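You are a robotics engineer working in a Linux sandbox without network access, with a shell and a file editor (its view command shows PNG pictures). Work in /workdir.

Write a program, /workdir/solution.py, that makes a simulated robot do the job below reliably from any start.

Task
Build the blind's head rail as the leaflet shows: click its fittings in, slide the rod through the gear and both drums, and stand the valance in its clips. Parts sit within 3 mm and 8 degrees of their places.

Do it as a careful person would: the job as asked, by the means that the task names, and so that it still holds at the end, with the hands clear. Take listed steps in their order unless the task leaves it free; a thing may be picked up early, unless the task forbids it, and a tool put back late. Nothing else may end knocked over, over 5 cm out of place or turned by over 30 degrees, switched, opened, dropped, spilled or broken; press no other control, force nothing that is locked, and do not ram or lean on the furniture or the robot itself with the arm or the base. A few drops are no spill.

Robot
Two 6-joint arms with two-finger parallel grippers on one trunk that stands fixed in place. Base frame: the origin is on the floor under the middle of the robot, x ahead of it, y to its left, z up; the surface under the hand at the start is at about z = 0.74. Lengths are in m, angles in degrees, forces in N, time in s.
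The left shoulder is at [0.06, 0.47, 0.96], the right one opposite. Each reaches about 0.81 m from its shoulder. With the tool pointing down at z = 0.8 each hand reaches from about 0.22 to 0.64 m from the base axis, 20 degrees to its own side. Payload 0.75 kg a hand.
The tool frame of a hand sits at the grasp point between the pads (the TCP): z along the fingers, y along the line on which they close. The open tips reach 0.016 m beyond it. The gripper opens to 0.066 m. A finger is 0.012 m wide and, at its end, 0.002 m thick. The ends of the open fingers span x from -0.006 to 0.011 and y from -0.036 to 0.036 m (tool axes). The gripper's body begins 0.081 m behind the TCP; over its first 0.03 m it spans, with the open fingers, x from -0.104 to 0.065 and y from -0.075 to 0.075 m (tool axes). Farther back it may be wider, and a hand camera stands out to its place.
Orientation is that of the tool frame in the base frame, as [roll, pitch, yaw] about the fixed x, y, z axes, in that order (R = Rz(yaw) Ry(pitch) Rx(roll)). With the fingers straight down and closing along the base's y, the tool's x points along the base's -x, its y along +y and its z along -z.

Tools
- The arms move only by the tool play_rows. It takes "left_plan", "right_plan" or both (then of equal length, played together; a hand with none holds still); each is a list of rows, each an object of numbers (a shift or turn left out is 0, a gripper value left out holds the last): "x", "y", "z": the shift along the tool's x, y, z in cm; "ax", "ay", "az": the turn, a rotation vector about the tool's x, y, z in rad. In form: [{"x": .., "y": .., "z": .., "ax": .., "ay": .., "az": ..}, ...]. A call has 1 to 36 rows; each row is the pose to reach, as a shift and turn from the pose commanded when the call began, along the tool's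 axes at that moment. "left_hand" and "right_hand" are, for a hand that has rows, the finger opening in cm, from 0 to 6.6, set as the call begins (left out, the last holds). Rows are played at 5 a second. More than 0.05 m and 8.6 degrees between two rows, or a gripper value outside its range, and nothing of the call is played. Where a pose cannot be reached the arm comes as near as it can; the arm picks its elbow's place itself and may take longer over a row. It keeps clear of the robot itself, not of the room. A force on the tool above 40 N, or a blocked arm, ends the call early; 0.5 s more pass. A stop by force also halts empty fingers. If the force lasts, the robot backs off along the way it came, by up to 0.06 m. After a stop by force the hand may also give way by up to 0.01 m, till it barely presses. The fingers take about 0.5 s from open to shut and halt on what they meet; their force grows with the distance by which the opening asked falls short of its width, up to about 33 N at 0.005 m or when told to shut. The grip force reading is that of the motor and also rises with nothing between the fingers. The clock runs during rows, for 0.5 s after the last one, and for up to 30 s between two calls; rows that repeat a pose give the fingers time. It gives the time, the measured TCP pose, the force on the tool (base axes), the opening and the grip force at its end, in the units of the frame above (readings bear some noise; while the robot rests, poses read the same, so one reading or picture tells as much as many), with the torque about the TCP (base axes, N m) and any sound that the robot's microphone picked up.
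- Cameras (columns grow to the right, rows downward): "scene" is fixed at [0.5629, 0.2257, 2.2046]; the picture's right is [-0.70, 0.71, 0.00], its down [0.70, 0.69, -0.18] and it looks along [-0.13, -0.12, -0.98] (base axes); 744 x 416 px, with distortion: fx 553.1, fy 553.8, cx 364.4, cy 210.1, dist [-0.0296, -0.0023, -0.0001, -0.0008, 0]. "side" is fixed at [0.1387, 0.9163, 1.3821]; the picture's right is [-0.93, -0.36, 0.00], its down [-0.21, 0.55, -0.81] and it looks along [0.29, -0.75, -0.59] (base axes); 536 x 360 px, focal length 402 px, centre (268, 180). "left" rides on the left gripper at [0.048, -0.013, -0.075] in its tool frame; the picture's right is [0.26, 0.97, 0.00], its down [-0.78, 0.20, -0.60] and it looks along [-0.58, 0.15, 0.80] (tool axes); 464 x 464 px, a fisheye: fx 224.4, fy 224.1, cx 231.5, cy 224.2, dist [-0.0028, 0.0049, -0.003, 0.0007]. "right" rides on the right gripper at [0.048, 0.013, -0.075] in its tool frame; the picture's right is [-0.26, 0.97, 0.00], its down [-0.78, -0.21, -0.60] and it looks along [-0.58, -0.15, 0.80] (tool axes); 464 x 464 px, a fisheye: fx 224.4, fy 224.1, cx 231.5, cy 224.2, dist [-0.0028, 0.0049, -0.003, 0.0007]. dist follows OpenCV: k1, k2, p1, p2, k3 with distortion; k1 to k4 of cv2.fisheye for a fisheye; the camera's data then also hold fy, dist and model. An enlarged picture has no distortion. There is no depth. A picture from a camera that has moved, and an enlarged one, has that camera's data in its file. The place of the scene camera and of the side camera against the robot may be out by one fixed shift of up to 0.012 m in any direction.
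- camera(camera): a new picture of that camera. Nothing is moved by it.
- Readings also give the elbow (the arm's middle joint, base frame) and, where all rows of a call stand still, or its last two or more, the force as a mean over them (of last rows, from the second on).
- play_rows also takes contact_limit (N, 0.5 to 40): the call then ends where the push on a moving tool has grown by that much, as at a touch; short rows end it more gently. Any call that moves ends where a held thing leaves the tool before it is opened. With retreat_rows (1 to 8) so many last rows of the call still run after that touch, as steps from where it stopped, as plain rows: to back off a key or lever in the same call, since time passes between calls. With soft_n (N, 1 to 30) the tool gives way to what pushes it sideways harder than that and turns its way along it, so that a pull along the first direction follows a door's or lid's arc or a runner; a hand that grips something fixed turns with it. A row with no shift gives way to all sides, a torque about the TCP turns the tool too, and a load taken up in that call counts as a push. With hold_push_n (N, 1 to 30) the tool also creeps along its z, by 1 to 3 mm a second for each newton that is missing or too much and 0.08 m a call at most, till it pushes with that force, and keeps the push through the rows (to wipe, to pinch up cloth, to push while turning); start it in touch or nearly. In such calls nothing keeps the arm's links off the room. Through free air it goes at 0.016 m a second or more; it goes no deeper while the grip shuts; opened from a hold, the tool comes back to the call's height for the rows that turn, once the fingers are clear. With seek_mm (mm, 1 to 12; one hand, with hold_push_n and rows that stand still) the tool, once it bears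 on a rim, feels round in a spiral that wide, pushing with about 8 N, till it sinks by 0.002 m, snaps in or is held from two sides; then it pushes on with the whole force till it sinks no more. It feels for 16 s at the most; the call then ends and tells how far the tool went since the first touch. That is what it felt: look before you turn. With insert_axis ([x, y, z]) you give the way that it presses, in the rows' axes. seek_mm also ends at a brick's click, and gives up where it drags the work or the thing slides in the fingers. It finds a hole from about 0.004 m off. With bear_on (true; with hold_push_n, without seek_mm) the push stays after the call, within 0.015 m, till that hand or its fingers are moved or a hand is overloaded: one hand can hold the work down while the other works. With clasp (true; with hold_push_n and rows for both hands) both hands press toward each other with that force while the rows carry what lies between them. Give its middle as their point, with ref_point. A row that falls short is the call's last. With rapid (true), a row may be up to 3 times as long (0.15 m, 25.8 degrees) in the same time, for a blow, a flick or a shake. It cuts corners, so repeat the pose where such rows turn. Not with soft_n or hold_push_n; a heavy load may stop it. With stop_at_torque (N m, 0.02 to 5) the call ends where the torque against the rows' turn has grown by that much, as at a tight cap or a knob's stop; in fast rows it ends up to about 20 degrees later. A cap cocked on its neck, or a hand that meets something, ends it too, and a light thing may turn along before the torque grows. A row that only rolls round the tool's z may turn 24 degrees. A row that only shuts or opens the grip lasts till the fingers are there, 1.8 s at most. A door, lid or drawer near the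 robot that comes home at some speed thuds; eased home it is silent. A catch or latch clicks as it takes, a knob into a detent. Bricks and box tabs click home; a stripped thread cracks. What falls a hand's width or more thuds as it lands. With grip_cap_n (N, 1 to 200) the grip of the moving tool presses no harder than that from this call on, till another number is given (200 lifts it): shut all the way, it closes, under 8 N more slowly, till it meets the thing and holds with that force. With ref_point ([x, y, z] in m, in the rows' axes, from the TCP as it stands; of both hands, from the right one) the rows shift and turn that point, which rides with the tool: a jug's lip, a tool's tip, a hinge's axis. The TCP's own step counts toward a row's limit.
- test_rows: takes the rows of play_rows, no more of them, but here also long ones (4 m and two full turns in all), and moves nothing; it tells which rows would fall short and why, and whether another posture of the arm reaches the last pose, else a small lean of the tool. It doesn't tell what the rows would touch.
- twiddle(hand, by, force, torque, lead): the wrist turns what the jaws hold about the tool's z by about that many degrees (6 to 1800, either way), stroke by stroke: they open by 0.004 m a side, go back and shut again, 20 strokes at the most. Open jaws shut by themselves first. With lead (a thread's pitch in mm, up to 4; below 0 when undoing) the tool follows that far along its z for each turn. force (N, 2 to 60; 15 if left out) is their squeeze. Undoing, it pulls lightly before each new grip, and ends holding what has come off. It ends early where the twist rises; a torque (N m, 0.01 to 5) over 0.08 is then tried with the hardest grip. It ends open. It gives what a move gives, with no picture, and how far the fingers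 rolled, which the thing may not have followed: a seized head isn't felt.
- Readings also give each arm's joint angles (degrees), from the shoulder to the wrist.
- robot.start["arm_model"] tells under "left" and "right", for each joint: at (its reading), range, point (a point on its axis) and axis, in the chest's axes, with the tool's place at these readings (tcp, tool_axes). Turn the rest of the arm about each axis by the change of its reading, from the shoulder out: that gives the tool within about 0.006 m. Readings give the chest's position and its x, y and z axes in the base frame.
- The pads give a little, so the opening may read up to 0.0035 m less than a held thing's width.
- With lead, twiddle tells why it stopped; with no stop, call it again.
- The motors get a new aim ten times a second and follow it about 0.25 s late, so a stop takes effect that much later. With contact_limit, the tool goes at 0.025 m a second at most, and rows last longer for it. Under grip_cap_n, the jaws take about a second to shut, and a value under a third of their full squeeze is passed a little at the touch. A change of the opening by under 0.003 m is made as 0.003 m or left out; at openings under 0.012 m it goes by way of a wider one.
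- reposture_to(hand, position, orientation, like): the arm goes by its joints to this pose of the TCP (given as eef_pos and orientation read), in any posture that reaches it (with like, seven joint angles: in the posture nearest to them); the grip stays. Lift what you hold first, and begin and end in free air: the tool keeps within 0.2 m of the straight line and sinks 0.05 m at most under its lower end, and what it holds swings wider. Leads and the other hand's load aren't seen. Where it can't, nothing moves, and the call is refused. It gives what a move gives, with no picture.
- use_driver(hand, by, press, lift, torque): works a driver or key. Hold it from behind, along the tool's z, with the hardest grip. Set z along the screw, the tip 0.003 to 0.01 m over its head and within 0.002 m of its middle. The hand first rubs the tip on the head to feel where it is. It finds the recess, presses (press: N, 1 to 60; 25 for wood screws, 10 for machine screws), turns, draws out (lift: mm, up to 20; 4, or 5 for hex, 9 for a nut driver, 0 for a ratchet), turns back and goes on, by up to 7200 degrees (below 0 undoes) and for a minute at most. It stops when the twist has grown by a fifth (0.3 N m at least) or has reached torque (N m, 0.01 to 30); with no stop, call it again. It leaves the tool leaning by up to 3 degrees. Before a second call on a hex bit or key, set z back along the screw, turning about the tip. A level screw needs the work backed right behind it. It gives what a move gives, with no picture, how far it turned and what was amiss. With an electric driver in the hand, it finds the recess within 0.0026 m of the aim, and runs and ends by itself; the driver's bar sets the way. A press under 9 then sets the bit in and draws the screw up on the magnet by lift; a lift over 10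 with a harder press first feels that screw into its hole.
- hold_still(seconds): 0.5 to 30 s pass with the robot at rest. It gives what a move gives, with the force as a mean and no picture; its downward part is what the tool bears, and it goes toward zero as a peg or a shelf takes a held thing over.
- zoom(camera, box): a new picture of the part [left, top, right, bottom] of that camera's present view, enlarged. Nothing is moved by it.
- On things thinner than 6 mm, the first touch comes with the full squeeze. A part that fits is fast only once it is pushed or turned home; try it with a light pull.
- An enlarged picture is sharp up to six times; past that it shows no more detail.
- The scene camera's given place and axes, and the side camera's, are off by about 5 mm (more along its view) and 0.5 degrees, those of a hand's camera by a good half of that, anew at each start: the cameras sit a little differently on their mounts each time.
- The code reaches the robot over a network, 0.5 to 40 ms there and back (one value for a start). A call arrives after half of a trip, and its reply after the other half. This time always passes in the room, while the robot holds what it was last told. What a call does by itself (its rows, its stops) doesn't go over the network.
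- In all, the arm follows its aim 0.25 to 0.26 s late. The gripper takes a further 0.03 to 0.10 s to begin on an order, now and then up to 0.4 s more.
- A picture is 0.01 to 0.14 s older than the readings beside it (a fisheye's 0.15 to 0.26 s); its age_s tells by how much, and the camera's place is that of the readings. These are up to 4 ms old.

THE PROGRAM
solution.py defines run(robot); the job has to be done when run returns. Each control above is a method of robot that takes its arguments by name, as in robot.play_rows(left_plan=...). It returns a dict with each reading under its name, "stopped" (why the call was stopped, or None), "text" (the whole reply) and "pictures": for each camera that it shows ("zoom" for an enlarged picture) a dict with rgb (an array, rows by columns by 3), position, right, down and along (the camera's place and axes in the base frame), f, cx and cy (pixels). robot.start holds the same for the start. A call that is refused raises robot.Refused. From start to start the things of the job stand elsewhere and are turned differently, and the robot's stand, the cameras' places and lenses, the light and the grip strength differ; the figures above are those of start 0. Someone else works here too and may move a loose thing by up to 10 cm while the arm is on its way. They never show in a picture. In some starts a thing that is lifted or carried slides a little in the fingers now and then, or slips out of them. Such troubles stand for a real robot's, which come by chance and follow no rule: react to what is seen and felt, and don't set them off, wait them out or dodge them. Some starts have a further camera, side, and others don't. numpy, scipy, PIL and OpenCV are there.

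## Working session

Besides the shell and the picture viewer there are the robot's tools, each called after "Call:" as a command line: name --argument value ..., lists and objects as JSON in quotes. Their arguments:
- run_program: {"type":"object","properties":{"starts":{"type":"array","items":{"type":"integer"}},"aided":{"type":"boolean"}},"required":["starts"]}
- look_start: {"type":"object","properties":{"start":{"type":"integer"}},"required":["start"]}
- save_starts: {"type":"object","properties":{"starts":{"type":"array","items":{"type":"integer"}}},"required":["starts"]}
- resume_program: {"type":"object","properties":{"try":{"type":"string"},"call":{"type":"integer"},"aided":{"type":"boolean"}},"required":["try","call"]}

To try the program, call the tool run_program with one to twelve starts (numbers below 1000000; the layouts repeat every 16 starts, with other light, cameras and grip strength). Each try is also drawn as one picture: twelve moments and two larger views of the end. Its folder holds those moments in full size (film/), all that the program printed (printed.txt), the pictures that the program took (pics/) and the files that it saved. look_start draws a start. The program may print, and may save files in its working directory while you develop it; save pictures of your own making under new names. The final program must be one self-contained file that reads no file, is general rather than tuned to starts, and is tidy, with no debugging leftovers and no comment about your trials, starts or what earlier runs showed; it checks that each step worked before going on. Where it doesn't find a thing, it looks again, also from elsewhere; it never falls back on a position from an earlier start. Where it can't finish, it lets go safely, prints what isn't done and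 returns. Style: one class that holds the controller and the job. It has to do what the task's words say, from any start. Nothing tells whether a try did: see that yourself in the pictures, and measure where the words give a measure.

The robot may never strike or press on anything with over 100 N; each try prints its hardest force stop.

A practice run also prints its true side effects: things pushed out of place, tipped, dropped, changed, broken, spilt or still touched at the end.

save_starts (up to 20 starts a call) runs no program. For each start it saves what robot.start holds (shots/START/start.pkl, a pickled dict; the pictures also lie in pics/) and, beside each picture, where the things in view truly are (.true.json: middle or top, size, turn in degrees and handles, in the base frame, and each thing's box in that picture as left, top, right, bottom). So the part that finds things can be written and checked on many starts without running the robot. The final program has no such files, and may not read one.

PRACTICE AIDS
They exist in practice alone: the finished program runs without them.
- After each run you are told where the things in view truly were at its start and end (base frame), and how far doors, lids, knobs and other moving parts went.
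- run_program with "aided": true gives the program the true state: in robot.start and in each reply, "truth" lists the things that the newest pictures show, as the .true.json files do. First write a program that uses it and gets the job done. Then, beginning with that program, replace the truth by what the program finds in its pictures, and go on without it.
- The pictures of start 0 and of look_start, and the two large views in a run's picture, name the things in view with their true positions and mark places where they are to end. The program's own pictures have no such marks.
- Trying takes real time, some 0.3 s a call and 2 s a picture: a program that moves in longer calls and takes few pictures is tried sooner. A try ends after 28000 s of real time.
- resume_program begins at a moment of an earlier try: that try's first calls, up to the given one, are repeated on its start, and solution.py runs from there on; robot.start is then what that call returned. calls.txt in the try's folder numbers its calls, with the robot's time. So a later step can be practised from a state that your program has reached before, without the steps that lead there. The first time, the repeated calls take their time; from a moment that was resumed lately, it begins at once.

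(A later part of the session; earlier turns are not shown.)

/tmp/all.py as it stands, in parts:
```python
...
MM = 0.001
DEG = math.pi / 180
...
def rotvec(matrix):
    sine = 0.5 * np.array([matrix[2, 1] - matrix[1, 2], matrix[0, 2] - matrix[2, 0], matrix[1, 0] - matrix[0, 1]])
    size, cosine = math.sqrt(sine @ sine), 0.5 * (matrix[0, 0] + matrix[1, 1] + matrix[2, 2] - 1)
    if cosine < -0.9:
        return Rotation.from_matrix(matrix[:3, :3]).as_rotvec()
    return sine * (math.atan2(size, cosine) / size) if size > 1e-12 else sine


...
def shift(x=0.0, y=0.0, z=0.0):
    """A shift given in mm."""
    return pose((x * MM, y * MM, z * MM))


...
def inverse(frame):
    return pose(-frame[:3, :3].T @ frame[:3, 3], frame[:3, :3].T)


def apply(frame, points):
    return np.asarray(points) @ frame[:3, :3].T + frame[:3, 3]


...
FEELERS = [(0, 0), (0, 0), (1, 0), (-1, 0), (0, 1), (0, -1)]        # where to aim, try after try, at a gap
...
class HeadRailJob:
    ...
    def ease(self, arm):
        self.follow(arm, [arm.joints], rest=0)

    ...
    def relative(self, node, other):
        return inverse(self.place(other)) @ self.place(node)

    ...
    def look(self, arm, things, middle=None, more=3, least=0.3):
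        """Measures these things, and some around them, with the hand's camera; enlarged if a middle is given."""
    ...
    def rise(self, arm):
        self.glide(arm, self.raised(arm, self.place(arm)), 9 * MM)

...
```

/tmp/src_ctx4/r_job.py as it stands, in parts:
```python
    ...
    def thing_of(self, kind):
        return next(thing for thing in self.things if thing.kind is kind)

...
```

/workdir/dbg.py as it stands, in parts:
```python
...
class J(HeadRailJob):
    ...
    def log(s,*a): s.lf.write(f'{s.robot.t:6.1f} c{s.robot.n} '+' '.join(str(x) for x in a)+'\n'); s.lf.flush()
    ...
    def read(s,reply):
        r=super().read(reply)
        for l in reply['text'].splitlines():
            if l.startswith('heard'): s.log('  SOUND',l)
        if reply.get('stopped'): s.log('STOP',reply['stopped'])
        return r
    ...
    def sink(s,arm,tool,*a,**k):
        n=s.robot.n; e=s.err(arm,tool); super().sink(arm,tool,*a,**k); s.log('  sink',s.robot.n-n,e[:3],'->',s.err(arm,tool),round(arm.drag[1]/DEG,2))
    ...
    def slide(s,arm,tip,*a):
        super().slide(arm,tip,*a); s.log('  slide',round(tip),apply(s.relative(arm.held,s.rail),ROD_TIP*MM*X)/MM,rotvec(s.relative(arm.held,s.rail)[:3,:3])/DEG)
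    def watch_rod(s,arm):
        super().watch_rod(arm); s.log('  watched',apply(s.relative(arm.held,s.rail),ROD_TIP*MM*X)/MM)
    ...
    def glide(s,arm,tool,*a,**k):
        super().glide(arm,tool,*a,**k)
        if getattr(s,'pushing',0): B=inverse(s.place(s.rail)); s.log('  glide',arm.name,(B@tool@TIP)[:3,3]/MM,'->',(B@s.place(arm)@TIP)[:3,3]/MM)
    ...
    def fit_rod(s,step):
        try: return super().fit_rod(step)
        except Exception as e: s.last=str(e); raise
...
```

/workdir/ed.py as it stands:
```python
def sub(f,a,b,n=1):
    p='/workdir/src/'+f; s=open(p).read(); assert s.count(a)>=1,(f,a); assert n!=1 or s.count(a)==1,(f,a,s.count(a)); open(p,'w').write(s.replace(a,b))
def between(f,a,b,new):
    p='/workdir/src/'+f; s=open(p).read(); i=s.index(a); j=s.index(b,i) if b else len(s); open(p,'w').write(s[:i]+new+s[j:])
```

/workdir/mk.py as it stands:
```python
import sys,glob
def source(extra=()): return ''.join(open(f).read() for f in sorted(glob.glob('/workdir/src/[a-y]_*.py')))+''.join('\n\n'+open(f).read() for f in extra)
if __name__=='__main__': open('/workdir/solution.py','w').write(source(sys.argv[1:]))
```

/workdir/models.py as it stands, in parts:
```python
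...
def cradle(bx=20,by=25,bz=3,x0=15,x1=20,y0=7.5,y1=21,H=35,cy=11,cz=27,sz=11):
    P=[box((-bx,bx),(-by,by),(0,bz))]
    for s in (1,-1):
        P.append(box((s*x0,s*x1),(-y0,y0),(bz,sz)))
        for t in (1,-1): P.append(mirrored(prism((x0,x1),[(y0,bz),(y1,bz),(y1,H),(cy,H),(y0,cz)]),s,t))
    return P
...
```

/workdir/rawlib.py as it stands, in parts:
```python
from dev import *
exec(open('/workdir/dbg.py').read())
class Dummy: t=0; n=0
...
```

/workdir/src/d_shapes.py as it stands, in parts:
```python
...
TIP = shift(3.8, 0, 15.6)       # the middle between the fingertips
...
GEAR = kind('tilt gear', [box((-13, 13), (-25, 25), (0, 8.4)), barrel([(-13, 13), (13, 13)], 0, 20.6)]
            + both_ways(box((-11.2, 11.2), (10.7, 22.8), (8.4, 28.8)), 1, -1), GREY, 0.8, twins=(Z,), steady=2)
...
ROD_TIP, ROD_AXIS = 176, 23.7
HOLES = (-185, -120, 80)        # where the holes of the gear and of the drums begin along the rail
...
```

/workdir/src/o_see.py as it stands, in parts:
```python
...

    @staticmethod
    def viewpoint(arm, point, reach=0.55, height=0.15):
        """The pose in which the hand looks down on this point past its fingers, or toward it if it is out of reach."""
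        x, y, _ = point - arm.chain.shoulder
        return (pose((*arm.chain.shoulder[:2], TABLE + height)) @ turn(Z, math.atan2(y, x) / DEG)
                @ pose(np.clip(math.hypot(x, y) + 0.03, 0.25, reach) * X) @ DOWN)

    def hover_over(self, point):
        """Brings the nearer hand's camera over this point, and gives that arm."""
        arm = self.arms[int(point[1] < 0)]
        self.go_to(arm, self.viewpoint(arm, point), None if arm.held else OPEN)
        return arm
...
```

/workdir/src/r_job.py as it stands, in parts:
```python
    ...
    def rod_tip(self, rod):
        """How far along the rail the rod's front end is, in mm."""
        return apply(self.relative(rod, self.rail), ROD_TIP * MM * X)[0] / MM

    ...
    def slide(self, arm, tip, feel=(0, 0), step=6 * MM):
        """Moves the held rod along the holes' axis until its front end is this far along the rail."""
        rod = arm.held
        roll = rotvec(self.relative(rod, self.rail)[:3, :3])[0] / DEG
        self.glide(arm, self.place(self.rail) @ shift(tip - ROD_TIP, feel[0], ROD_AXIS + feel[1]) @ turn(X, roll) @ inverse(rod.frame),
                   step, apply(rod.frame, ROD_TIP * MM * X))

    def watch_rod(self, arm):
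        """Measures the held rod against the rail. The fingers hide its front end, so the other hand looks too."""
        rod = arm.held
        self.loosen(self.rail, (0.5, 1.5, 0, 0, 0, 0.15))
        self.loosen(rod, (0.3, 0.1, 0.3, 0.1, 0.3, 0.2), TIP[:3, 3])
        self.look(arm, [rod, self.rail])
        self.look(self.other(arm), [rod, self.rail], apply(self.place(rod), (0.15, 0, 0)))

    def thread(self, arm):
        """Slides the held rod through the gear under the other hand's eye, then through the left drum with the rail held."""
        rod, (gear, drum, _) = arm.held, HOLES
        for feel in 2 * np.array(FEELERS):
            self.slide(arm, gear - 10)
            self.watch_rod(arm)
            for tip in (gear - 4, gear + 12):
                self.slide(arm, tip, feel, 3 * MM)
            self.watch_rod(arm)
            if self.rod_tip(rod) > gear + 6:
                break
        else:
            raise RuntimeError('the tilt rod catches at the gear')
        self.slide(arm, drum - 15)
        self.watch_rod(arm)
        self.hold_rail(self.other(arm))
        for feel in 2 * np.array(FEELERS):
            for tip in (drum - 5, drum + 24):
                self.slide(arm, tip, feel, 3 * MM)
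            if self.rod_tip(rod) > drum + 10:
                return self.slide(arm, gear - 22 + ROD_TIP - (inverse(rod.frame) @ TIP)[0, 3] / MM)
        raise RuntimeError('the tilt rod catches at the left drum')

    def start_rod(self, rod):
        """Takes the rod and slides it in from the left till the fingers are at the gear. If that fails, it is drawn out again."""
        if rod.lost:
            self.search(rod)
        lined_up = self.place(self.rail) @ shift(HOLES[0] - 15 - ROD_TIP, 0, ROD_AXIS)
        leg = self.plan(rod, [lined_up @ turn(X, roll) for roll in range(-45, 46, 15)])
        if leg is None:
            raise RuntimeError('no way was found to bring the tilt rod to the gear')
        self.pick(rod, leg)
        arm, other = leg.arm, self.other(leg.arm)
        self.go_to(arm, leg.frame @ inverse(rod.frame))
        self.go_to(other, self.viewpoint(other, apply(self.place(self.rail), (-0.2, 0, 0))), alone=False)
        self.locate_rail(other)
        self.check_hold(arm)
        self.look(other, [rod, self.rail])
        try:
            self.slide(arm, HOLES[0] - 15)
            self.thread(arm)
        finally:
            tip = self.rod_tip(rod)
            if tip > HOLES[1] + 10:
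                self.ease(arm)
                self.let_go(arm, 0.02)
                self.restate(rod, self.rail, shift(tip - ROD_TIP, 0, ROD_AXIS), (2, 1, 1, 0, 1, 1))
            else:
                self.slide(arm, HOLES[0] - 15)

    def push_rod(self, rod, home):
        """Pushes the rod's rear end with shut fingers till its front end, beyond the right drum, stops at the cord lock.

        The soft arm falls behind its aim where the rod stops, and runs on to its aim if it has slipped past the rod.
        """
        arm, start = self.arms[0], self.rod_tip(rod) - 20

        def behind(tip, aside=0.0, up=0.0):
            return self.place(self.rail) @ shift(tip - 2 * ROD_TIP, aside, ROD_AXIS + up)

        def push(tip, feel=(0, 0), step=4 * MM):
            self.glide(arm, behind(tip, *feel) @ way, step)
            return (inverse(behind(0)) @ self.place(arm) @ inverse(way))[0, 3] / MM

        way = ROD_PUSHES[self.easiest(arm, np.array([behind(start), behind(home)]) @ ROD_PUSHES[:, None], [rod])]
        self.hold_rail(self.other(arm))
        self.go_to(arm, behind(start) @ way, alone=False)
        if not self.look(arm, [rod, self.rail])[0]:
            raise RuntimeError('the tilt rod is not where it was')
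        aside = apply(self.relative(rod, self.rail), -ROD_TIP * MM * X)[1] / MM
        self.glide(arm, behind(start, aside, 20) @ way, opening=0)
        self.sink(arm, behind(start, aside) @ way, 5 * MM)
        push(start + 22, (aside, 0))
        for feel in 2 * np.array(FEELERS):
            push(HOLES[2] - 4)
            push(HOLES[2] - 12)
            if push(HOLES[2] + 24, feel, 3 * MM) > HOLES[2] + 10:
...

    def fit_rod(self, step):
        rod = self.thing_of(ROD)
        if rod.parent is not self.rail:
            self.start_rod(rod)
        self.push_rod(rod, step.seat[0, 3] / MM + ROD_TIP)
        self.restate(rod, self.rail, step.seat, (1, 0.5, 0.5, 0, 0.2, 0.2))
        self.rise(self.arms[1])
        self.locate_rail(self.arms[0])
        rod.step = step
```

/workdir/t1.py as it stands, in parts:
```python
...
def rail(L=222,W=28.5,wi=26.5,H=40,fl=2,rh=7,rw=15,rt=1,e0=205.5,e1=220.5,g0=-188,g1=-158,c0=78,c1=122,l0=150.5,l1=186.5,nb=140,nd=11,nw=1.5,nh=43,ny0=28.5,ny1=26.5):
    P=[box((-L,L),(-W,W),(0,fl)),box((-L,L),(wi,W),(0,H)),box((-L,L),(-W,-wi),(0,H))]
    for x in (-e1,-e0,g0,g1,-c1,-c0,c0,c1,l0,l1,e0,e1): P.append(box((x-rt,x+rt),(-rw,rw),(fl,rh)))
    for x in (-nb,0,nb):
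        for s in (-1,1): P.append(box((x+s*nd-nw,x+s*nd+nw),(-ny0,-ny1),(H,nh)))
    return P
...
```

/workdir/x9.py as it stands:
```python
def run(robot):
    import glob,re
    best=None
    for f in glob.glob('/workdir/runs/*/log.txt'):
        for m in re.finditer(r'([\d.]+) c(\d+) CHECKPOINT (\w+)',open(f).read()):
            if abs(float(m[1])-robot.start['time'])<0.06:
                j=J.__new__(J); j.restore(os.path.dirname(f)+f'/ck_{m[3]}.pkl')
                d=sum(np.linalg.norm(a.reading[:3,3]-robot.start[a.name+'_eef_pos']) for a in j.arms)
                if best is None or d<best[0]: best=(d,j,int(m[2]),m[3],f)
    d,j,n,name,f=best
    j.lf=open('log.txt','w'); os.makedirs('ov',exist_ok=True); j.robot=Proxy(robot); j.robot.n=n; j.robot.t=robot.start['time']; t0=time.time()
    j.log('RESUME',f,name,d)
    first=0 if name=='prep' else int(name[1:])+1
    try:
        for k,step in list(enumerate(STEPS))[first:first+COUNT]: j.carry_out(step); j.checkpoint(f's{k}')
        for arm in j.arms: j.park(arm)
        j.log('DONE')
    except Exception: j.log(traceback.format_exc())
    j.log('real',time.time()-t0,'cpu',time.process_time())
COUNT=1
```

```bash
cd /workdir && head -80 runs/025_start51/log.txt | cut -c1-150
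```

```text
 603.3 c275 RESUME /workdir/runs/024_start51/log.txt s7 0.0002414213562373066
 603.3 c275 PICK rod left w6 o16 tw0 legs1 cost0.1 [481.5  60.  758.2] z [ 0.1 -1.7 -9.8]
 622.3 c280   look64 rod47[-0.6 -0.1  0. ] rail91[-0.5 -0.1 -0.1] rest65 vala96
 626.3 c282   sink 1 [ 0.3  0.1 13.7] -> [ 0.3  0.2  2.2  0.1 -0.1  0.1] 0.58
 628.9 c284   fingers 0.0 -> 6.0
 631.5 c286   SHIFT rod held [ 0.4 -0.1  2.8  0.3 -1.8  0.3]
 631.5 c286   look65 rod84[ 0.1 -0.1 -0.4]
 631.5 c286   in hand [ 0.6  0.1  6.6  0.3 -2.2  0.3]
 648.3 c291   look66 rail64[-0.2  0.6  0. ] boar74[0.  0.6 0.2] rest50 vala83 rod73 cove61
 648.3 c291   rail moved [-0.3 -0.2 -0.  -0.  -0.   0.1]
 648.3 c292   look67 rod74[0.1 0.4 0.2] rail65[-0.2  0.1 -0. ] boar74 rest50 vala83
 652.1 c293   slide -200 [-199.9   -1.8   23. ] [-0.7  0.1 -0. ]
 653.5 c294   slide -195 [-194.6   -0.7   23.9] [-0.9  0.2  0.1]
 653.5 c295   look68 rod75[ 0.   0.1 -0.4] rail0[-0.1 -0.  -0.1] boar23
 653.5 c296   look69 rod68[ 0.6  1.2 -0.2] rail84[ 0.4  0.8 -0.3] cove59 vala88 gear56
 653.5 c296   watched [-195.1   -1.3   21.5]
 655.6 c297   slide -189 [-189.2   -0.5   22.9] [-0.9  0.5  0. ]
 657.9 c298   slide -173 [-172.5    0.2   23.9] [-1.   0.3  0.2]
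 657.9 c299   look70 rod79[ 0.1 -0.  -0.4] rail0[ 0.4  0.1 -0.4] boar35
 657.9 c300   look71 rod68[ 0.2  0.3 -0.1] rail83[ 0.1  0.1 -0.1] cove59 clip81 rest71
 657.9 c300   watched [-172.6    0.3   23.1]
 661.1 c301   slide -135 [-135.3    0.3   21.9] [-1.3  0.2  0.1]
 661.1 c302   look72 rod82[ 0.  -0.  -0.2] rail40[-0.2 -2.7  0.4] boar42
 661.1 c303   look73 rod63[ 0.3 -0.   0.2] rail83[ 0.2  2.  -0.1] cove59 rest77 vala92
 661.1 c303   watched [-136.     0.7   21.2]
 666.8 c305   look74 rail79[-0.7 -0.4  0.1] rest70[-0.6 -0.4 -0. ] vala96 boar76 lock69 clip68
 666.8 c305   rail moved [-0.2 -0.  -0.   0.   0.  -0. ]
 671.2 c307   sink 1 [-1.5 -0.2 15.4] -> [-0.6  0.4  2.8 -0.1 -0.2  0.1] 0.82
 673.1 c308   bear 15 [ 0.3 -0.1 -0.  -0.1 -0.2 -0. ]
 673.1 c308 HOLD [212.6  -0.3   3.7] z [  0.    0.1 -10. ]
 675.1 c309   slide -125 [-125.8    0.6   23. ] [-1.1  0.1  0.1]
 678.2 c310   slide -96 [-96.6   1.7  22.6] [-1.3 -0.   0.4]
 682.3 c311   slide -8 [-10.9   1.3  20. ] [-1.9  0.4  0.4]
 684.6 c313   fingers 20.0 -> 19.8
 684.6 c313 PUSH -10.9
 684.6 c313 HOLD [212.8  -0.5   3.6] z [  0.1   0.1 -10. ]
 687.1 c314   glide left [-210.1   -0.3   76.2] -> [-210.2    1.2   75.6]
 692.7 c316   look75 rod51[-0.4 -0.7  0.7] rail52[ 1.2 -0.4  1.1] vala82 rest61 gear33
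 694.8 c317   glide left [-385.4   -1.1   37. ] -> [-385.2    0.1   38.1]
 700.4 c321   sink 4 [ 1.2 -0.1 21.1] -> [ 0.4 -0.6  1.3  0.  -0.1 -0. ] 0.5
 702.8 c322   glide left [-363.4   -1.1   17. ] -> [-363.8   -1.6   16.7]
 708.3 c323   glide left [-278.4   -0.    17. ] -> [-279.4    0.3   18.2]
 709.8 c324   glide left [-286.4    0.    17. ] -> [-285.6    1.6   17.5]
 713.3 c325   glide left [-250.4   -0.    17. ] -> [-251.5    2.    17.8]
 717.3 c326   glide left [-196.4   -0.    17. ] -> [-203.4    2.3   17.8]
 719.4 c327   SOUND heard: pop
 719.4 c327   glide left [-186.4   -0.    17. ] -> [-198.4    5.    17.4]
 721.1 c328   glide left [-208.3   -0.    17. ] -> [-208.6    1.6   15.7]
 723.8 c329   glide left [-208.5    1.6   75.1] -> [-208.3    3.1   73.9]
 723.8 c329 TROUBLE the tilt rod does not go all the way in
 727.8 c331 SURVEY
 745.6 c346   lost []
 745.6 c346 PUSH -10.6
 759.6 c349   look76 rail78[ 0.8 -1.5  0. ] rest71[0.5 0.1 0. ] vala95 boar77 lock62 clip69
 759.6 c349   rail moved [ 0.3 -1.8  0.  -0.   0.  -0.2]
 762.0 c350   glide right [213.    0.   16.9] -> [214.2  -2.3  15.7]
 767.4 c354   sink 4 [-2.3 -1.2 14.8] -> [-1.2 -1.3  2.9 -0.5  0.1  0.6] 1.0
 769.3 c355   bear 15 [ 0.1 -0.  -0.1  0.  -0.1  0. ]
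 769.3 c355 HOLD [214.3  -1.1   3.8] z [  0.1   0.  -10. ]
 775.6 c357   look77 rod10[2.8 0.2 0.6] rail59[2.7 0.3 0.7] gear39
 775.6 c357 TROUBLE the tilt rod is not where it was
 779.9 c359 SURVEY
 795.5 c373   lost []
 795.5 c373 PUSH -10.6
 809.2 c376   look78 rail79[ 0.  -0.2  0.2] rest70[0.6 0.  0.2] vala96 boar76 lock71 clip68
 809.2 c376   rail moved [-0.6 -0.3  0.  -0.   0.  -0. ]
 811.6 c377   glide right [213.    0.   16.9] -> [213.9  -1.6  14.2]
 813.5 c378   sink 1 [-1.6 -0.9 13.3] -> [-0.3 -0.8  2.8 -0.3 -0.1  0.2] 1.0
 815.5 c379   bear 15 [ 0.1 -0.1  0.1 -0.  -0.2  0. ]
 815.5 c379 HOLD [213.9  -0.2   3.7] z [  0.    0.1 -10. ]
 821.8 c381   look79 rod10[ 1.6 -0.3  0.5] rail57[ 1.5 -0.3  0.6] gear39
 821.8 c381 TROUBLE the tilt rod is not where it was
 826.1 c383 SURVEY
 841.9 c397   lost []
 841.9 c397 PUSH -10.6
 856.0 c400   look80 rail77[-0.2 -0.1 -0.2] rest71[ 0.1 -0.  -0.2] vala96 boar77 lock66 clip68
 856.0 c400   rail moved [-0.3 -0.1  0.  -0.   0.   0. ]
 858.5 c401   glide right [213.    0.   16.9] -> [214.7  -2.4  14.2]
 863.8 c405   sink 4 [-2.5 -1.7 13.3] -> [-1.2 -0.7  2.6 -0.1  0.3 -0. ] 1.0
 865.8 c406   bear 15 [ 0.1 -0.1 -0.   0.  -0.2  0.1]
```

```bash
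cd /workdir && python3 - <<'E'
from ed import *
sub('r_job.py','''        for feel in 2 * np.array(FEELERS):
            for tip in (drum - 5, drum + 24):
                self.slide(arm, tip, feel, 3 * MM)
            if self.rod_tip(rod) > drum + 10:
                return self.slide(arm, gear - 22 + ROD_TIP - (inverse(rod.frame) @ TIP)[0, 3] / MM)
        raise RuntimeError('the tilt rod catches at the left drum')
''','''        self.enter_drum(drum, lambda tip, feel: self.slide(arm, tip, feel, 3 * MM))
        self.slide(arm, gear - 22 + ROD_TIP - (inverse(rod.frame) @ TIP)[0, 3] / MM)
''')
sub('r_job.py','''    def thread(self, arm):''','''    @staticmethod
    def enter_drum(hole, advance):
        """Feels the rod into a drum in short steps: a hard push on a rod that has caught would unlatch the cradle."""
        for feel in 2 * np.array(FEELERS):
            advance(hole - 4, (0, 0))
            advance(hole - 10, feel)
            if all(advance(tip, feel) > tip - 5 for tip in (hole + 7, hole + 13, hole + 19)):
                return
        raise RuntimeError('the tilt rod catches at a drum')

    def thread(self, arm):''')
sub('r_job.py','''until its front end is this far along the rail."""
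        rod = arm.held
        roll''','''until its front end is this far along the rail. Gives how far it got."""
        rod = arm.held
        roll''')
sub('r_job.py','''                   step, apply(rod.frame, ROD_TIP * MM * X))
''','''                   step, apply(rod.frame, ROD_TIP * MM * X))
        return self.rod_tip(rod)
''')
between('r_job.py','''        if not self.look(arm, [rod, self.rail])[0]:
            raise RuntimeError('the tilt rod is not''','    def fit_rod','''        self.look(arm, [rod, self.rail])
        aside = apply(self.relative(rod, self.rail), -ROD_TIP * MM * X)[1] / MM
        self.glide(arm, behind(start, aside, 20) @ way, opening=0)
        self.sink(arm, behind(start, aside) @ way, 5 * MM)
        push(start + 22, (aside, 0))
        self.enter_drum(HOLES[2], push)
        rod.frame = shift(push(home - 20) - ROD_TIP, 0, ROD_AXIS)
        self.look(arm, [self.rail])
        reached, rod.frame = push(home + 5), first
        push(reached - 10)
        self.rise(arm)
        if not home - 3 < reached < home + 2.5:
            raise RuntimeError('the tilt rod does not go all the way in')

''')
sub('r_job.py','''        arm, start = self.arms[0], self.rod_tip(rod) - 20
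''','''        arm, start = self.arms[0], self.rod_tip(rod) - 20
''')
sub('r_job.py','''        rod.frame = shift(push(home - 20) - ROD_TIP, 0, ROD_AXIS)
        self.look(arm, [self.rail])
        reached, rod.frame = push(home + 5), first
''','''        push(home - 20)
        self.look(arm, [self.rail, self.thing_of(GEAR)], more=0)
        reached = push(home + 5)
''')
sub('r_job.py','''        def push(tip, feel=(0, 0), step=4 * MM):
            self.glide(arm, behind(tip, *feel) @ way, step)''','''        def push(tip, feel=(0, 0)):
            self.glide(arm, behind(tip, *feel) @ way, 4 * MM)''')
p='/workdir/dbg.py'; s=open(p).read()
s=s.replace("super().slide(arm,tip,*a); s.log(","r=super().slide(arm,tip,*a); s.log(").replace("rotvec(s.relative(arm.held,s.rail)[:3,:3])/DEG)\n","rotvec(s.relative(arm.held,s.rail)[:3,:3])/DEG); return r\n")
s=s.replace("try: return super().fit_rod(step)","try: return super().fit_rod(step)")
open(p,'w').write(s)
E
sed -i 's/^COUNT=1/COUNT=3/' x9.py; python3 mk.py dbg.py x9.py
```

```text
(no output)
```

Call:
resume_program --try "024_start51" --call 275

```text
start 51: the program ran to its end; ended at 1024 s after 191 calls; force stops 0; side effects: none; picture: runs/026_start51/film.png
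truly, at the start (base frame, m): head rail middle [0.42, 0.06, 0.761], turned -90.0 degrees; ladder drum middle [0.214, 0.336, 0.753], turned 1.0 degrees; ladder drum middle [0.228, 0.199, 0.753], turned -100.0 degrees; tilt rod middle [0.478, 0.06, 0.759], turned -90.0 degrees; valance middle [0.521, 0.061, 0.772], turned -90.0 degrees; tilt gear middle [0.523, 0.439, 0.753], turned -3.0 degrees; cord lock middle [0.328, -0.071, 0.756], turned -21.0 degrees; drum cradle middle [0.404, 0.565, 0.757], turned 120.0 degrees; drum cover middle [0.407, -0.23, 0.75], turned -102.0 degrees; end plate middle [0.583, -0.171, 0.745], turned 156.0 degrees; drum cradle middle [0.282, 0.356, 0.757], turned -151.0 degrees; drum cover middle [0.208, -0.12, 0.75], turned 170.0 degrees; end plate middle [0.263, -0.229, 0.745], turned -150.0 degrees; valance clip middle [0.245, 0.057, 0.753], turned -163.0 degrees; valance clip middle [0.33, -0.148, 0.748], turned 40.0 degrees; valance clip middle [0.348, 0.158, 0.748], turned -57.0 degrees
truly, at the end (base frame, m): head rail middle [0.417, 0.06, 0.761], turned -90.0 degrees; ladder drum middle [0.418, 0.158, 0.764], turned -90.0 degrees; ladder drum middle [0.415, -0.042, 0.764], turned 89.0 degrees; tilt rod middle [0.417, 0.084, 0.763], turned -91.0 degrees; valance middle [0.521, 0.061, 0.772], turned -90.0 degrees; tilt gear middle [0.418, 0.232, 0.76], turned 90.0 degrees; cord lock middle [0.416, -0.108, 0.759], turned -91.0 degrees; drum cradle middle [0.418, 0.16, 0.761], turned -91.0 degrees; drum cover middle [0.418, 0.16, 0.782], turned 90.0 degrees; end plate middle [0.415, -0.153, 0.762], turned -90.0 degrees; drum cradle middle [0.416, -0.04, 0.761], turned -91.0 degrees; drum cover middle [0.416, -0.04, 0.782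], turned 90.0 degrees; end plate middle [0.419, 0.272, 0.762], turned -91.0 degrees; valance clip middle [0.245, 0.057, 0.753], turned -163.0 degrees; valance clip middle [0.33, -0.148, 0.748], turned 40.0 degrees; valance clip middle [0.348, 0.158, 0.748], turned -57.0 degrees
```

```bash
cd /workdir && grep -v "look\|sink\|fingers" runs/026_start51/log.txt | cut -c1-140 | head -120
```

```text
 603.3 c275 RESUME /workdir/runs/024_start51/log.txt s7 0.00046855577202835634
 603.3 c275 PICK rod left w6 o16 tw0 legs1 cost0.1 [481.5  60.  758.2] z [ 0.1 -1.7 -9.8]
 630.3 c285   SHIFT rod held [ 0.4 -0.1  2.8  0.4 -1.9  0.4]
 630.3 c285   in hand [ 0.6  0.1  5.1  0.3 -2.   0.5]
 647.4 c290   rail moved [-0.4 -0.3  0.  -0.   0.   0.1]
 651.1 c292   slide -200 [-199.9   -2.7   22.6] [-0.7  0.4 -0.1]
 652.4 c293   slide -195 [-193.8    0.3   23.5] [-0.9 -0.   0.1]
 652.4 c295   watched [-194.3   -0.3   20.8]
 654.6 c296   slide -189 [-187.5   -1.2   24.2] [-1.1 -0.1 -0.1]
 656.7 c297   slide -173 [-172.6   -0.2   24.1] [-1.1 -0.   0. ]
 656.7 c299   watched [-173.4   -0.    23. ]
 659.9 c300   slide -135 [-135.7    0.5   22.7] [-1.3  0.1  0.3]
 659.9 c302   watched [-136.1    0.7   21.8]
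 665.6 c304   rail moved [-0.2 -0.1  0.   0.   0.   0. ]
 671.9 c307   bear 15 [ 0.1 -0.1 -0.1 -0.  -0.1  0.1]
 671.9 c307 HOLD [212.3   0.2   3.7] z [  0.    0.1 -10. ]
 673.8 c308   slide -124 [-124.4    0.9   23.2] [-0.9  0.3  0.1]
 675.3 c309   slide -130 [-128.7    0.8   24.4] [-0.8 -0.1 -0.2]
 677.7 c310   slide -113 [-115.5    0.7   24. ] [-0.9  0.1  0.3]
 679.4 c311   slide -107 [-107.4    2.    22.7] [-1.2  0.   0.6]
 681.1 c312   slide -101 [-106.5    3.    22.8] [-1.2  0.3  0.6]
 683.4 c313   slide -124 [-123.4    0.2   22.7] [-1.4  0.2  0.3]
 685.2 c314   slide -130 [-129.2   -0.2   23.4] [-1.3  0.  -0.1]
 687.5 c315   slide -113 [-115.3    1.6   23.2] [-1.2  0.5  0.2]
 689.4 c316   slide -107 [-108.6    0.1   22.8] [-1.6  0.2  0.2]
 691.1 c317   slide -101 [-107.9    2.8   22.4] [-1.4  0.5  0.6]
 693.5 c318   slide -124 [-122.3   -1.    23. ] [-1.8 -0.1 -0.1]
 695.2 c319   slide -130 [-128.5    0.5   23.6] [-1.8  0.2 -0.4]
 697.5 c320   slide -113 [-113.6    1.6   22. ] [-2.2  0.2  0.1]
 699.2 c321   slide -107 [-110.6    3.1   22.8] [-2.1  0.4  0.2]
 701.2 c322   slide -101 [-101.3    3.4   22.2] [-2.3  0.2  0.3]
 705.5 c323   slide -8 [-12.5   2.3  21.3] [-2.7  0.4  0.6]
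 707.8 c325 PUSH -12.5
 707.8 c325 HOLD [213.1  -0.2   3.8] z [  0.1   0.  -10. ]
 710.2 c326   glide left [-211.2   -0.7   76.5] -> [-210.9    0.4   76. ]
 717.9 c329   glide left [-386.9   -1.6   37. ] -> [-387.2   -1.8   37.6]
 724.6 c333   glide left [-364.9   -1.6   17. ] -> [-365.7   -1.8   16.9]
 730.1 c334   glide left [-278.4   -0.    17. ] -> [-280.     1.2   17.2]
 731.6 c335   glide left [-284.4   -0.    17. ] -> [-283.7    0.8   16. ]
 733.8 c336   glide left [-267.4   -0.    17. ] -> [-268.1    1.    17.2]
 735.3 c337   glide left [-261.4   -0.    17. ] -> [-262.9   -0.7   17.2]
 736.8 c338   glide left [-255.4   -0.    17. ] -> [-256.1    0.    17.6]
 739.8 c339   glide left [-222.4   -0.    17. ] -> [-223.7    0.3   17.6]
 742.5 c341   glide left [-197.4   -0.    17. ] -> [-202.6    1.5   17.8]
 744.3 c342   glide left [-212.6   -0.    17. ] -> [-212.2   -1.1   16. ]
 746.8 c343   glide left [-212.2   -1.    75.1] -> [-211.3    1.1   74.5]
 749.6 c345   rail moved [-0.4 -0.7 -0.  -0.  -0.  -0.1]
 749.6 c345 CHECKPOINT s8 rail [421.5  59.3 740.3]
 749.6 c345 PICK plat right w51 o66 tw0 legs3 cost5.2 [ 265.5 -230.2  745.5] z [ -0.   0. -10.]
 780.5 c354   in hand [-1.1 -0.1 -0.8 -0.1  0.9  0.2]
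 780.5 c354 PUT plat [ 384.1 -231.8  745.5]
 798.2 c360 PICK plat right w51 o66 tw0 legs2 cost3.7 [ 370.  -220.   745.5] z [ 4.7 -3.9 -7.9]
 812.9 c368   in hand [-1.3 -0.4  2.3  0.2  1.9 -0.1]
 812.9 c368 PUT plat [250. -90. 740.]
 827.5 c374 PICK plat left w11 o27 tw0 legs1 cost0.5 [250.  -90.  758.3] z [-0.9 -2.4 -9.7]
 860.9 c388   in hand [-1.7  0.1  2.2 -0.7 -2.4  0. ]
 860.9 c388 INSERT plat on rail release16 z [-3.  -0.1 -9.5]
 874.3 c396   offset [-0.  -0.4 32.4] [-0.   0.1 -0. ]
 878.4 c399   offset [-0.2 -1.1  0.8] [-0.3  0.1 -0.2]
 880.3 c400   SOUND heard: snap
 880.3 c400   bear 22 [-0.  -0.4 -1.5  0.  -0.  -0. ]
 884.9 c404   seated True [-212.4    0.2    2.5] [   0.3   -1.8 -179.7]
 884.9 c404 CHECKPOINT s9 rail [420.8  59.3 740.3]
 884.9 c404 PICK plat right w51 o66 tw0 legs3 cost5.2 [ 586.2 -170.7  745.5] z [ 2.4 -1.1 -9.7]
 915.4 c414   in hand [ 0.8  0.  -0.3 -0.1  2.5 -0.3]
 915.4 c414 PUT plat [ 384.1 -231.8  745.5]
 938.3 c423 PICK plat right w51 o66 tw0 legs2 cost3.0 [ 370.  -220.   745.5] z [ 3.8 -3.2 -8.7]
 957.9 c431   in hand [-0.8  0.1  0.3  0.1 -1.4 -0.3]
 957.9 c431 PUT plat [ 420. -220.  740.]
 974.3 c438 PICK plat right w11 o27 tw0 legs1 cost-0.0 [ 420.  -220.   758.3] z [  0.   0. -10.]
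 992.9 c448   in hand [ 0.1 -0.1 -1.6  0.4  0.6  0.2]
 992.9 c448 INSERT plat on rail release26 z [  0.1   0.1 -10. ]
 999.9 c453   offset [-1.   0.1 33.4] [-0.1  0.4  0.1]
1007.4 c459   offset [0.1 0.3 0.8] [-0.3  0.2  0.1]
1009.3 c460   SOUND heard: snap
1009.3 c460   bear 22 [-0.4 -0.4 -1.2 -0.1  0.  -0. ]
1014.1 c464   seated True [212.6   0.    3.8] [  -0.1   -0.7 -179.7]
1014.1 c464 CHECKPOINT s10 rail [420.2  59.1 740.3]
1023.8 c466 DONE
1023.8 c466 real 662.8902838230133 cpu 40.917174603
```

```bash
cd /workdir && python3 - <<'E'
from ed import *
between('r_job.py','    @staticmethod\n    def enter_drum','    def thread','''    @staticmethod
    def creep(advance, hole, until):
        """Feels the rod into a drum and on, in short steps: a hard push on a rod that sticks would unlatch the fittings."""
        reached = advance(hole - 4, (0, 0))
        for feel in 1.7 * np.array(FEELERS * 3):
            if reached < hole + 3:
                advance(hole - 10, feel)
                reached = hole - 1
            while True:
                before, reached = reached, advance(min(reached + 10, until), feel)
                if reached > until - 7:
                    return
                if reached < before + 4.5:
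                    break
        raise RuntimeError('the tilt rod sticks at a drum')

''')
sub('r_job.py','''        self.enter_drum(drum, lambda tip, feel: self.slide(arm, tip, feel, 3 * MM))
        self.slide(arm, gear - 22 + ROD_TIP - (inverse(rod.frame) @ TIP)[0, 3] / MM)
''','''        self.creep(lambda tip, feel: self.slide(arm, tip, feel, 4 * MM), drum,
                   gear - 20 + ROD_TIP - (inverse(rod.frame) @ TIP)[0, 3] / MM)
''')
sub('r_job.py','self.enter_drum(HOLES[2], push)','self.creep(push, HOLES[2], HOLES[2] + 35)')
sub('r_job.py','''            if tip > HOLES[1] + 10:
                self.ease(arm)''','''            if tip > HOLES[1] + 60:
                self.ease(arm)''')
E
grep -v "sink\|fingers" runs/024_start48/log.txt | sed -n '/CHECKPOINT s4/,$p' | cut -c1-150 | head -30; echo; grep -v "sink" runs/024_start55/log.txt | sed -n '/CHECKPOINT s6/,$p' | cut -c1-170 | head -40; for s in 54 56; do grep -B6 -A3 "missed" runs/024_start$s/log.txt | cut -c1-170; done
```

```text
 476.3 c216 CHECKPOINT s4 rail [505.4  79.  740.2]
 476.3 c216 INSPECT drum [365.6 -17.  753. ]
 500.1 c221   look48 rail46[ 0.1 -0.4 -1.1] boar64[-0.  -0.3 -1.2] vala53
 500.1 c223   NOTE drum [365.6 -17.  753. ] -> [365.5 -16.4 753. ] up [-0. -0.  1.] f0.58 c0.87 m3.8
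 500.1 c224   look49 drum59[-0.1  0.1  0.2] rail66[ 0.1 -0.   0.2] boar66 cove71
 500.1 c224   -> True
 500.1 c224 MAKE ROOM drum
 500.1 c224 TROUBLE no way was found to bring the right ladder drum to its place
 515.2 c226 SURVEY
 525.5 c238   lost []
 525.5 c238 INSPECT drum [365.2 -16.3 753. ]
 546.5 c241   look50 rail46[-0.1 -0.2 -0.7] boar63[-0.1 -0.2 -0.8] vala55
 546.5 c243   NOTE drum [365.2 -16.3 753. ] -> [365.3 -16.5 753. ] up [-0. -0.  1.] f0.58 c0.86 m3.7
 546.5 c244   look51 drum60[ 0.1 -0.1  0.2] rail62[ 0.1 -0.1  0.2] boar69 cove71
 546.5 c244   -> True
 546.5 c244 MAKE ROOM drum
 546.5 c244 TROUBLE no way was found to bring the right ladder drum to its place
 561.9 c246 SURVEY
 572.4 c258   lost []
 572.4 c258 INSPECT drum [365.3 -16.5 753. ]
 593.1 c261   look52 rail45[ 0.2 -0.2  0.1] boar64[ 0.2 -0.1  0.1] vala55
 593.1 c263   NOTE drum [365.3 -16.5 753. ] -> [365.1 -16.2 753. ] up [-0. -0.  1.] f0.57 c0.87 m3.6
 593.1 c264   look53 drum59[ 0.1 -0.   0. ] rail65[0.  0.1 0.1] boar68 cove71
 593.1 c264   -> True
 593.1 c264 MAKE ROOM drum
 593.1 c264 TROUBLE no way was found to bring the right ladder drum to its place
 607.6 c266 SURVEY
 617.9 c278   lost []
 617.9 c278 INSPECT drum [365.2 -16.4 753. ]
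 637.8 c281   look54 rail45[-0.2 -0.3 -0.2] boar64[-0.2 -0.3 -0.3] vala54

 502.8 c261 CHECKPOINT s6 rail [418.5 262.1 740.1]
 502.8 c261 PICK cove right w29 o45 tw0 legs2 cost5.5 [615.6 -30.1 749.9] z [ 3.9  5.9 -7.1]
 520.4 c265   look62 cove80[-1.5  0.3 -1. ]
 530.3 c272   fingers 0.0 -> 43.0
 532.0 c273   fingers 45.4 -> 45.1
 532.0 c273 TROUBLE the fingers missed the drum cover
 536.0 c275 INSPECT cove [615.2 -30.  740. ]
 543.4 c278   look63 rail55[-2.1 -0.5 -0.9] lock51[-1.6 -0.5 -0.8] plat60
 543.4 c280   NOTE cove [615.2 -30.1 749.9] -> [616.6 -30.9 749.9] up [-0.  0.  1.] f0.64 c0.49 m4.9
 543.4 c281   look64 cove65[ 0.2  0.2 -0.1]
 543.4 c281   -> True
 543.4 c281 PICK cove right w29 o45 tw0 legs2 cost5.5 [616.8 -30.6 749.9] z [ 4.   5.9 -7.1]
 553.3 c283   look65 cove80[-2.1  0.1 -0.2]
 562.3 c289   fingers 0.0 -> 38.1
 563.6 c290   fingers 45.4 -> 45.1
 563.6 c290 TROUBLE the fingers missed the drum cover
 567.7 c292 INSPECT cove [616.  -30.8 740. ]
 575.2 c294   look66 rail53[-2.6 -1.6 -1.8] lock50[-2.1 -1.7 -1.3] plat60
 575.2 c296   NOTE cove [616.1 -30.6 749.9] -> [617.3 -29.9 749.9] up [-0.  0.  1.] f0.65 c0.51 m5.0
 575.2 c297   look67 cove64[1.3 1.6 0.3]
 575.2 c297   -> True
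 575.2 c297 PICK cove right w29 o45 tw0 legs2 cost5.6 [618.5 -28.3 749.9] z [ 4.1  5.8 -7.1]
 584.1 c300   look68 cove81[-3.4 -1.9 -0.1]
 590.6 c304   fingers 0.0 -> 43.0
 592.6 c305   fingers 45.4 -> 45.8
 592.6 c305 TROUBLE the fingers missed the drum cover
 596.7 c307 INSPECT cove [616.4 -29.6 740. ]
 605.0 c310   look69 rail58[0.5 1.1 1. ] lock54[0.  1.1 0.7] plat70
 605.0 c312   NOTE cove [616.5 -29.5 750. ] -> [616.2 -30.2 749.9] up [-0.  0.  1.] f0.64 c0.48 m5.0
 605.0 c313   look70 cove66[ 0.2  0.1 -0.1]
 605.0 c313   -> True
 605.0 c313 PICK cove right w29 o45 tw0 legs2 cost5.3 [616.4 -30.1 749.9] z [ 4.   5.8 -7.1]
 613.9 c316   look71 cove81[-0.9 -0.4 -0.4]
 624.1 c323   fingers 0.0 -> 43.0
 626.1 c324   fingers 45.4 -> 45.1
 626.1 c324 TROUBLE the fingers missed the drum cover
 630.2 c326 INSPECT cove [616.  -30.3 740. ]
 636.6 c329   look72 rail57[1.6 0.9 0.9] lock54[1.2 0.9 0.6] plat72
 636.6 c331   NOTE cove [616.  -30.4 749.9] -> [613.9 -30.3 749.9] up [-0.  0.  1.] f0.66 c0.50 m5.1
 636.6 c332   look73 cove66[ 0.3  0.2 -0.2]
 406.3 c184 CHECKPOINT s3 rail [524.3  26.3 740. ]
 406.3 c184 PICK drum left w26 o42 tw0 legs1 cost1.1 [528.5 525.5 753. ] z [ 1.2  0.5 -9.9]
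 422.7 c188   look43 drum63[-0.3 -0.   0.3]
 426.5 c190   sink 1 [-0.   0.4 20.4] -> [-1.8 -0.2  0.6  0.2  0.4 -0.2] 0.66
 429.1 c192   fingers 0.0 -> 0.0
 430.4 c193   fingers 42.0 -> 41.6
 430.4 c193 TROUBLE the fingers missed the ladder drum
 434.5 c195 INSPECT drum [528.5 525.5 740. ]
 437.2 c197   look44 vala87[ 0.1 -0.   0. ]
 437.2 c199   NOTE drum [528.5 525.5 753. ] -> [462.7 492.9 753. ] up [-0.  0.  1.] f0.52 c0.72 m3.1
--
1543.1 c852   look174 rod58[-1.1  0.2  0.1] rail72[-1.1 -0.9  0.1] rest60 vala95 gear45
1543.1 c852 PULL 146.8
1546.3 c854   look175 rod51[-1.  -0.5  0.1] rail59[-1.1 -0.8  0.2] boar70 vala81 gear61
1557.0 c859   sink 4 [-87.   77.2  48. ] -> [-83.2  74.3  49.4  -2.1  -5.    3.5] 0.4
1561.7 c861   fingers 0.0 -> 0.0
1563.0 c862   fingers 20.0 -> 19.9
1563.0 c862 TROUBLE the fingers missed the tilt rod
1569.2 c866   look176 rod44[ 0.3 -0.2  0.4] rail69[ 0.4 -0.3  0.4] rest62 vala96 gear52
1569.2 c866 PULL 146.4
1573.5 c868   look177 rod42[ 0.2 -1.2 -1.2] rail59[ 0.2 -1.2 -1.1] boar71 vala81 gear57
1584.4 c873   sink 4 [-86.1  74.6  57.8] -> [-79.5  71.5  64.2  -2.9  -6.    3.4] 0.4
1589.0 c875   fingers 0.0 -> 0.0
1590.4 c876   fingers 20.0 -> 19.9
1590.4 c876 TROUBLE the fingers missed the tilt rod
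1596.5 c880   look178 rod45[-0.1  1.   0.3] rail69[-0.2  0.9  0.3] rest62 vala96 gear54
1596.5 c880 PULL 146.3
1600.7 c882   SHIFT rail  [-4.7 -0.9 -0.  -0.  -0.   0.2]
 519.9 c232   fingers 40.2 -> 40.2
 522.6 c233 PICK drum right w26 o42 tw0 legs1 cost1.3 [290. -70. 753.] z [-1.3  2.2 -9.7]
 544.2 c238   look51 drum63[0.8 0.4 0.5] boar72[1.  0.1 1. ] plat71 rail88
 548.2 c240   sink 1 [-1.5 -1.1 20.1] -> [-0.8 -0.6  1.2 -0.   0.   0.3] 0.83
 550.9 c242   fingers 0.0 -> 0.0
 552.2 c243   fingers 42.0 -> 41.9
 552.2 c243 TROUBLE the fingers missed the ladder drum
 556.3 c245 INSPECT drum [289.5 -69.7 740. ]
 560.2 c247   look52 rail50[-0.2  0.6  1. ] boar60[-0.3  0.4  1. ] vala64
 560.2 c249   NOTE drum [289.7 -69.5 753. ] -> [ 286.6 -151.4  753. ] up [-0.  0.  1.] f0.52 c0.83 m3.0
```

```bash
cd /workdir && ls && wc -l src/*.py && cat mk.py x9.py x6.py
```

```text
alt1.py
bak
board.pkl
cal.py
cal2.py
cases.pkl
dbg.py
det.pkl
dev.py
e1.py
e2.py
e3.py
e4.py
e5.py
e6.py
e7.py
e8.py
ed.py
f1.py
f10.py
f11.py
f12.py
f13.py
f14.py
f15.py
f16.py
f17.py
f18.py
f2.py
f3.py
f4.py
f5.py
f6.py
f7.py
f8.py
f9.py
finger.pkl
g1.py
g2.py
g3.py
h1.py
h10.py
h11.py
h2.py
h3.py
h4.py
h5.py
h6.py
h7.py
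h8.py
h9.py
i1.py
k1.py
k2.py
k3.py
k4.py
k5.py
kin.pkl
lib0.py
mk.py
models.py
mont.py
old_chain.py
ovm.py
pics
plot.py
q.py
railviews.pkl
rawlib.py
rect.py
rest.pkl
runs
shots
solution.py
src
start0
stitch.py
t.py
t1.py
t2.py
t3.py
t4.py
t5.py
t6.py
truth.py
v
x1.py
x2.py
x3.py
x4.py
x5.py
x6.py
x7.py
x8.py
x9.py
   212 src/a_geom.py
   220 src/b_fit.py
    84 src/c_arm.py
   247 src/d_shapes.py
   186 src/e_find.py
   156 src/m_class.py
   172 src/n_know.py
   149 src/o_see.py
   186 src/p_plan.py
   121 src/q_moves.py
   266 src/r_job.py
    62 src/y_run.py
  2061 total
import sys,glob
def source(extra=()): return ''.join(open(f).read() for f in sorted(glob.glob('/workdir/src/[a-y]_*.py')))+''.join('\n\n'+open(f).read() for f in extra)
if __name__=='__main__': open('/workdir/solution.py','w').write(source(sys.argv[1:]))
def run(robot):
    import glob,re
    best=None
    for f in glob.glob('/workdir/runs/*/log.txt'):
        for m in re.finditer(r'([\d.]+) c(\d+) CHECKPOINT (\w+)',open(f).read()):
            if abs(float(m[1])-robot.start['time'])<0.06:
                j=J.__new__(J); j.restore(os.path.dirname(f)+f'/ck_{m[3]}.pkl')
                d=sum(np.linalg.norm(a.reading[:3,3]-robot.start[a.name+'_eef_pos']) for a in j.arms)
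                if best is None or d<best[0]: best=(d,j,int(m[2]),m[3],f)
    d,j,n,name,f=best
    j.lf=open('log.txt','w'); os.makedirs('ov',exist_ok=True); j.robot=Proxy(robot); j.robot.n=n; j.robot.t=robot.start['time']; t0=time.time()
    j.log('RESUME',f,name,d)
    first=0 if name=='prep' else int(name[1:])+1
    try:
        for k,step in list(enumerate(STEPS))[first:first+COUNT]: j.carry_out(step); j.checkpoint(f's{k}')
        for arm in j.arms: j.park(arm)
        j.log('DONE')
    except Exception: j.log(traceback.format_exc())
    j.log('real',time.time()-t0,'cpu',time.process_time())
COUNT=3
def run(robot):
    j=J(robot); t0=time.time()
    try:
        j.prepare(); j.checkpoint('prep')
        for k,step in enumerate(STEPS): j.carry_out(step); j.checkpoint(f's{k}')
        for arm in j.arms: j.park(arm)
        j.log('DONE')
    except Exception: j.log(traceback.format_exc())
    j.log('real',time.time()-t0,'cpu',time.process_time())
```

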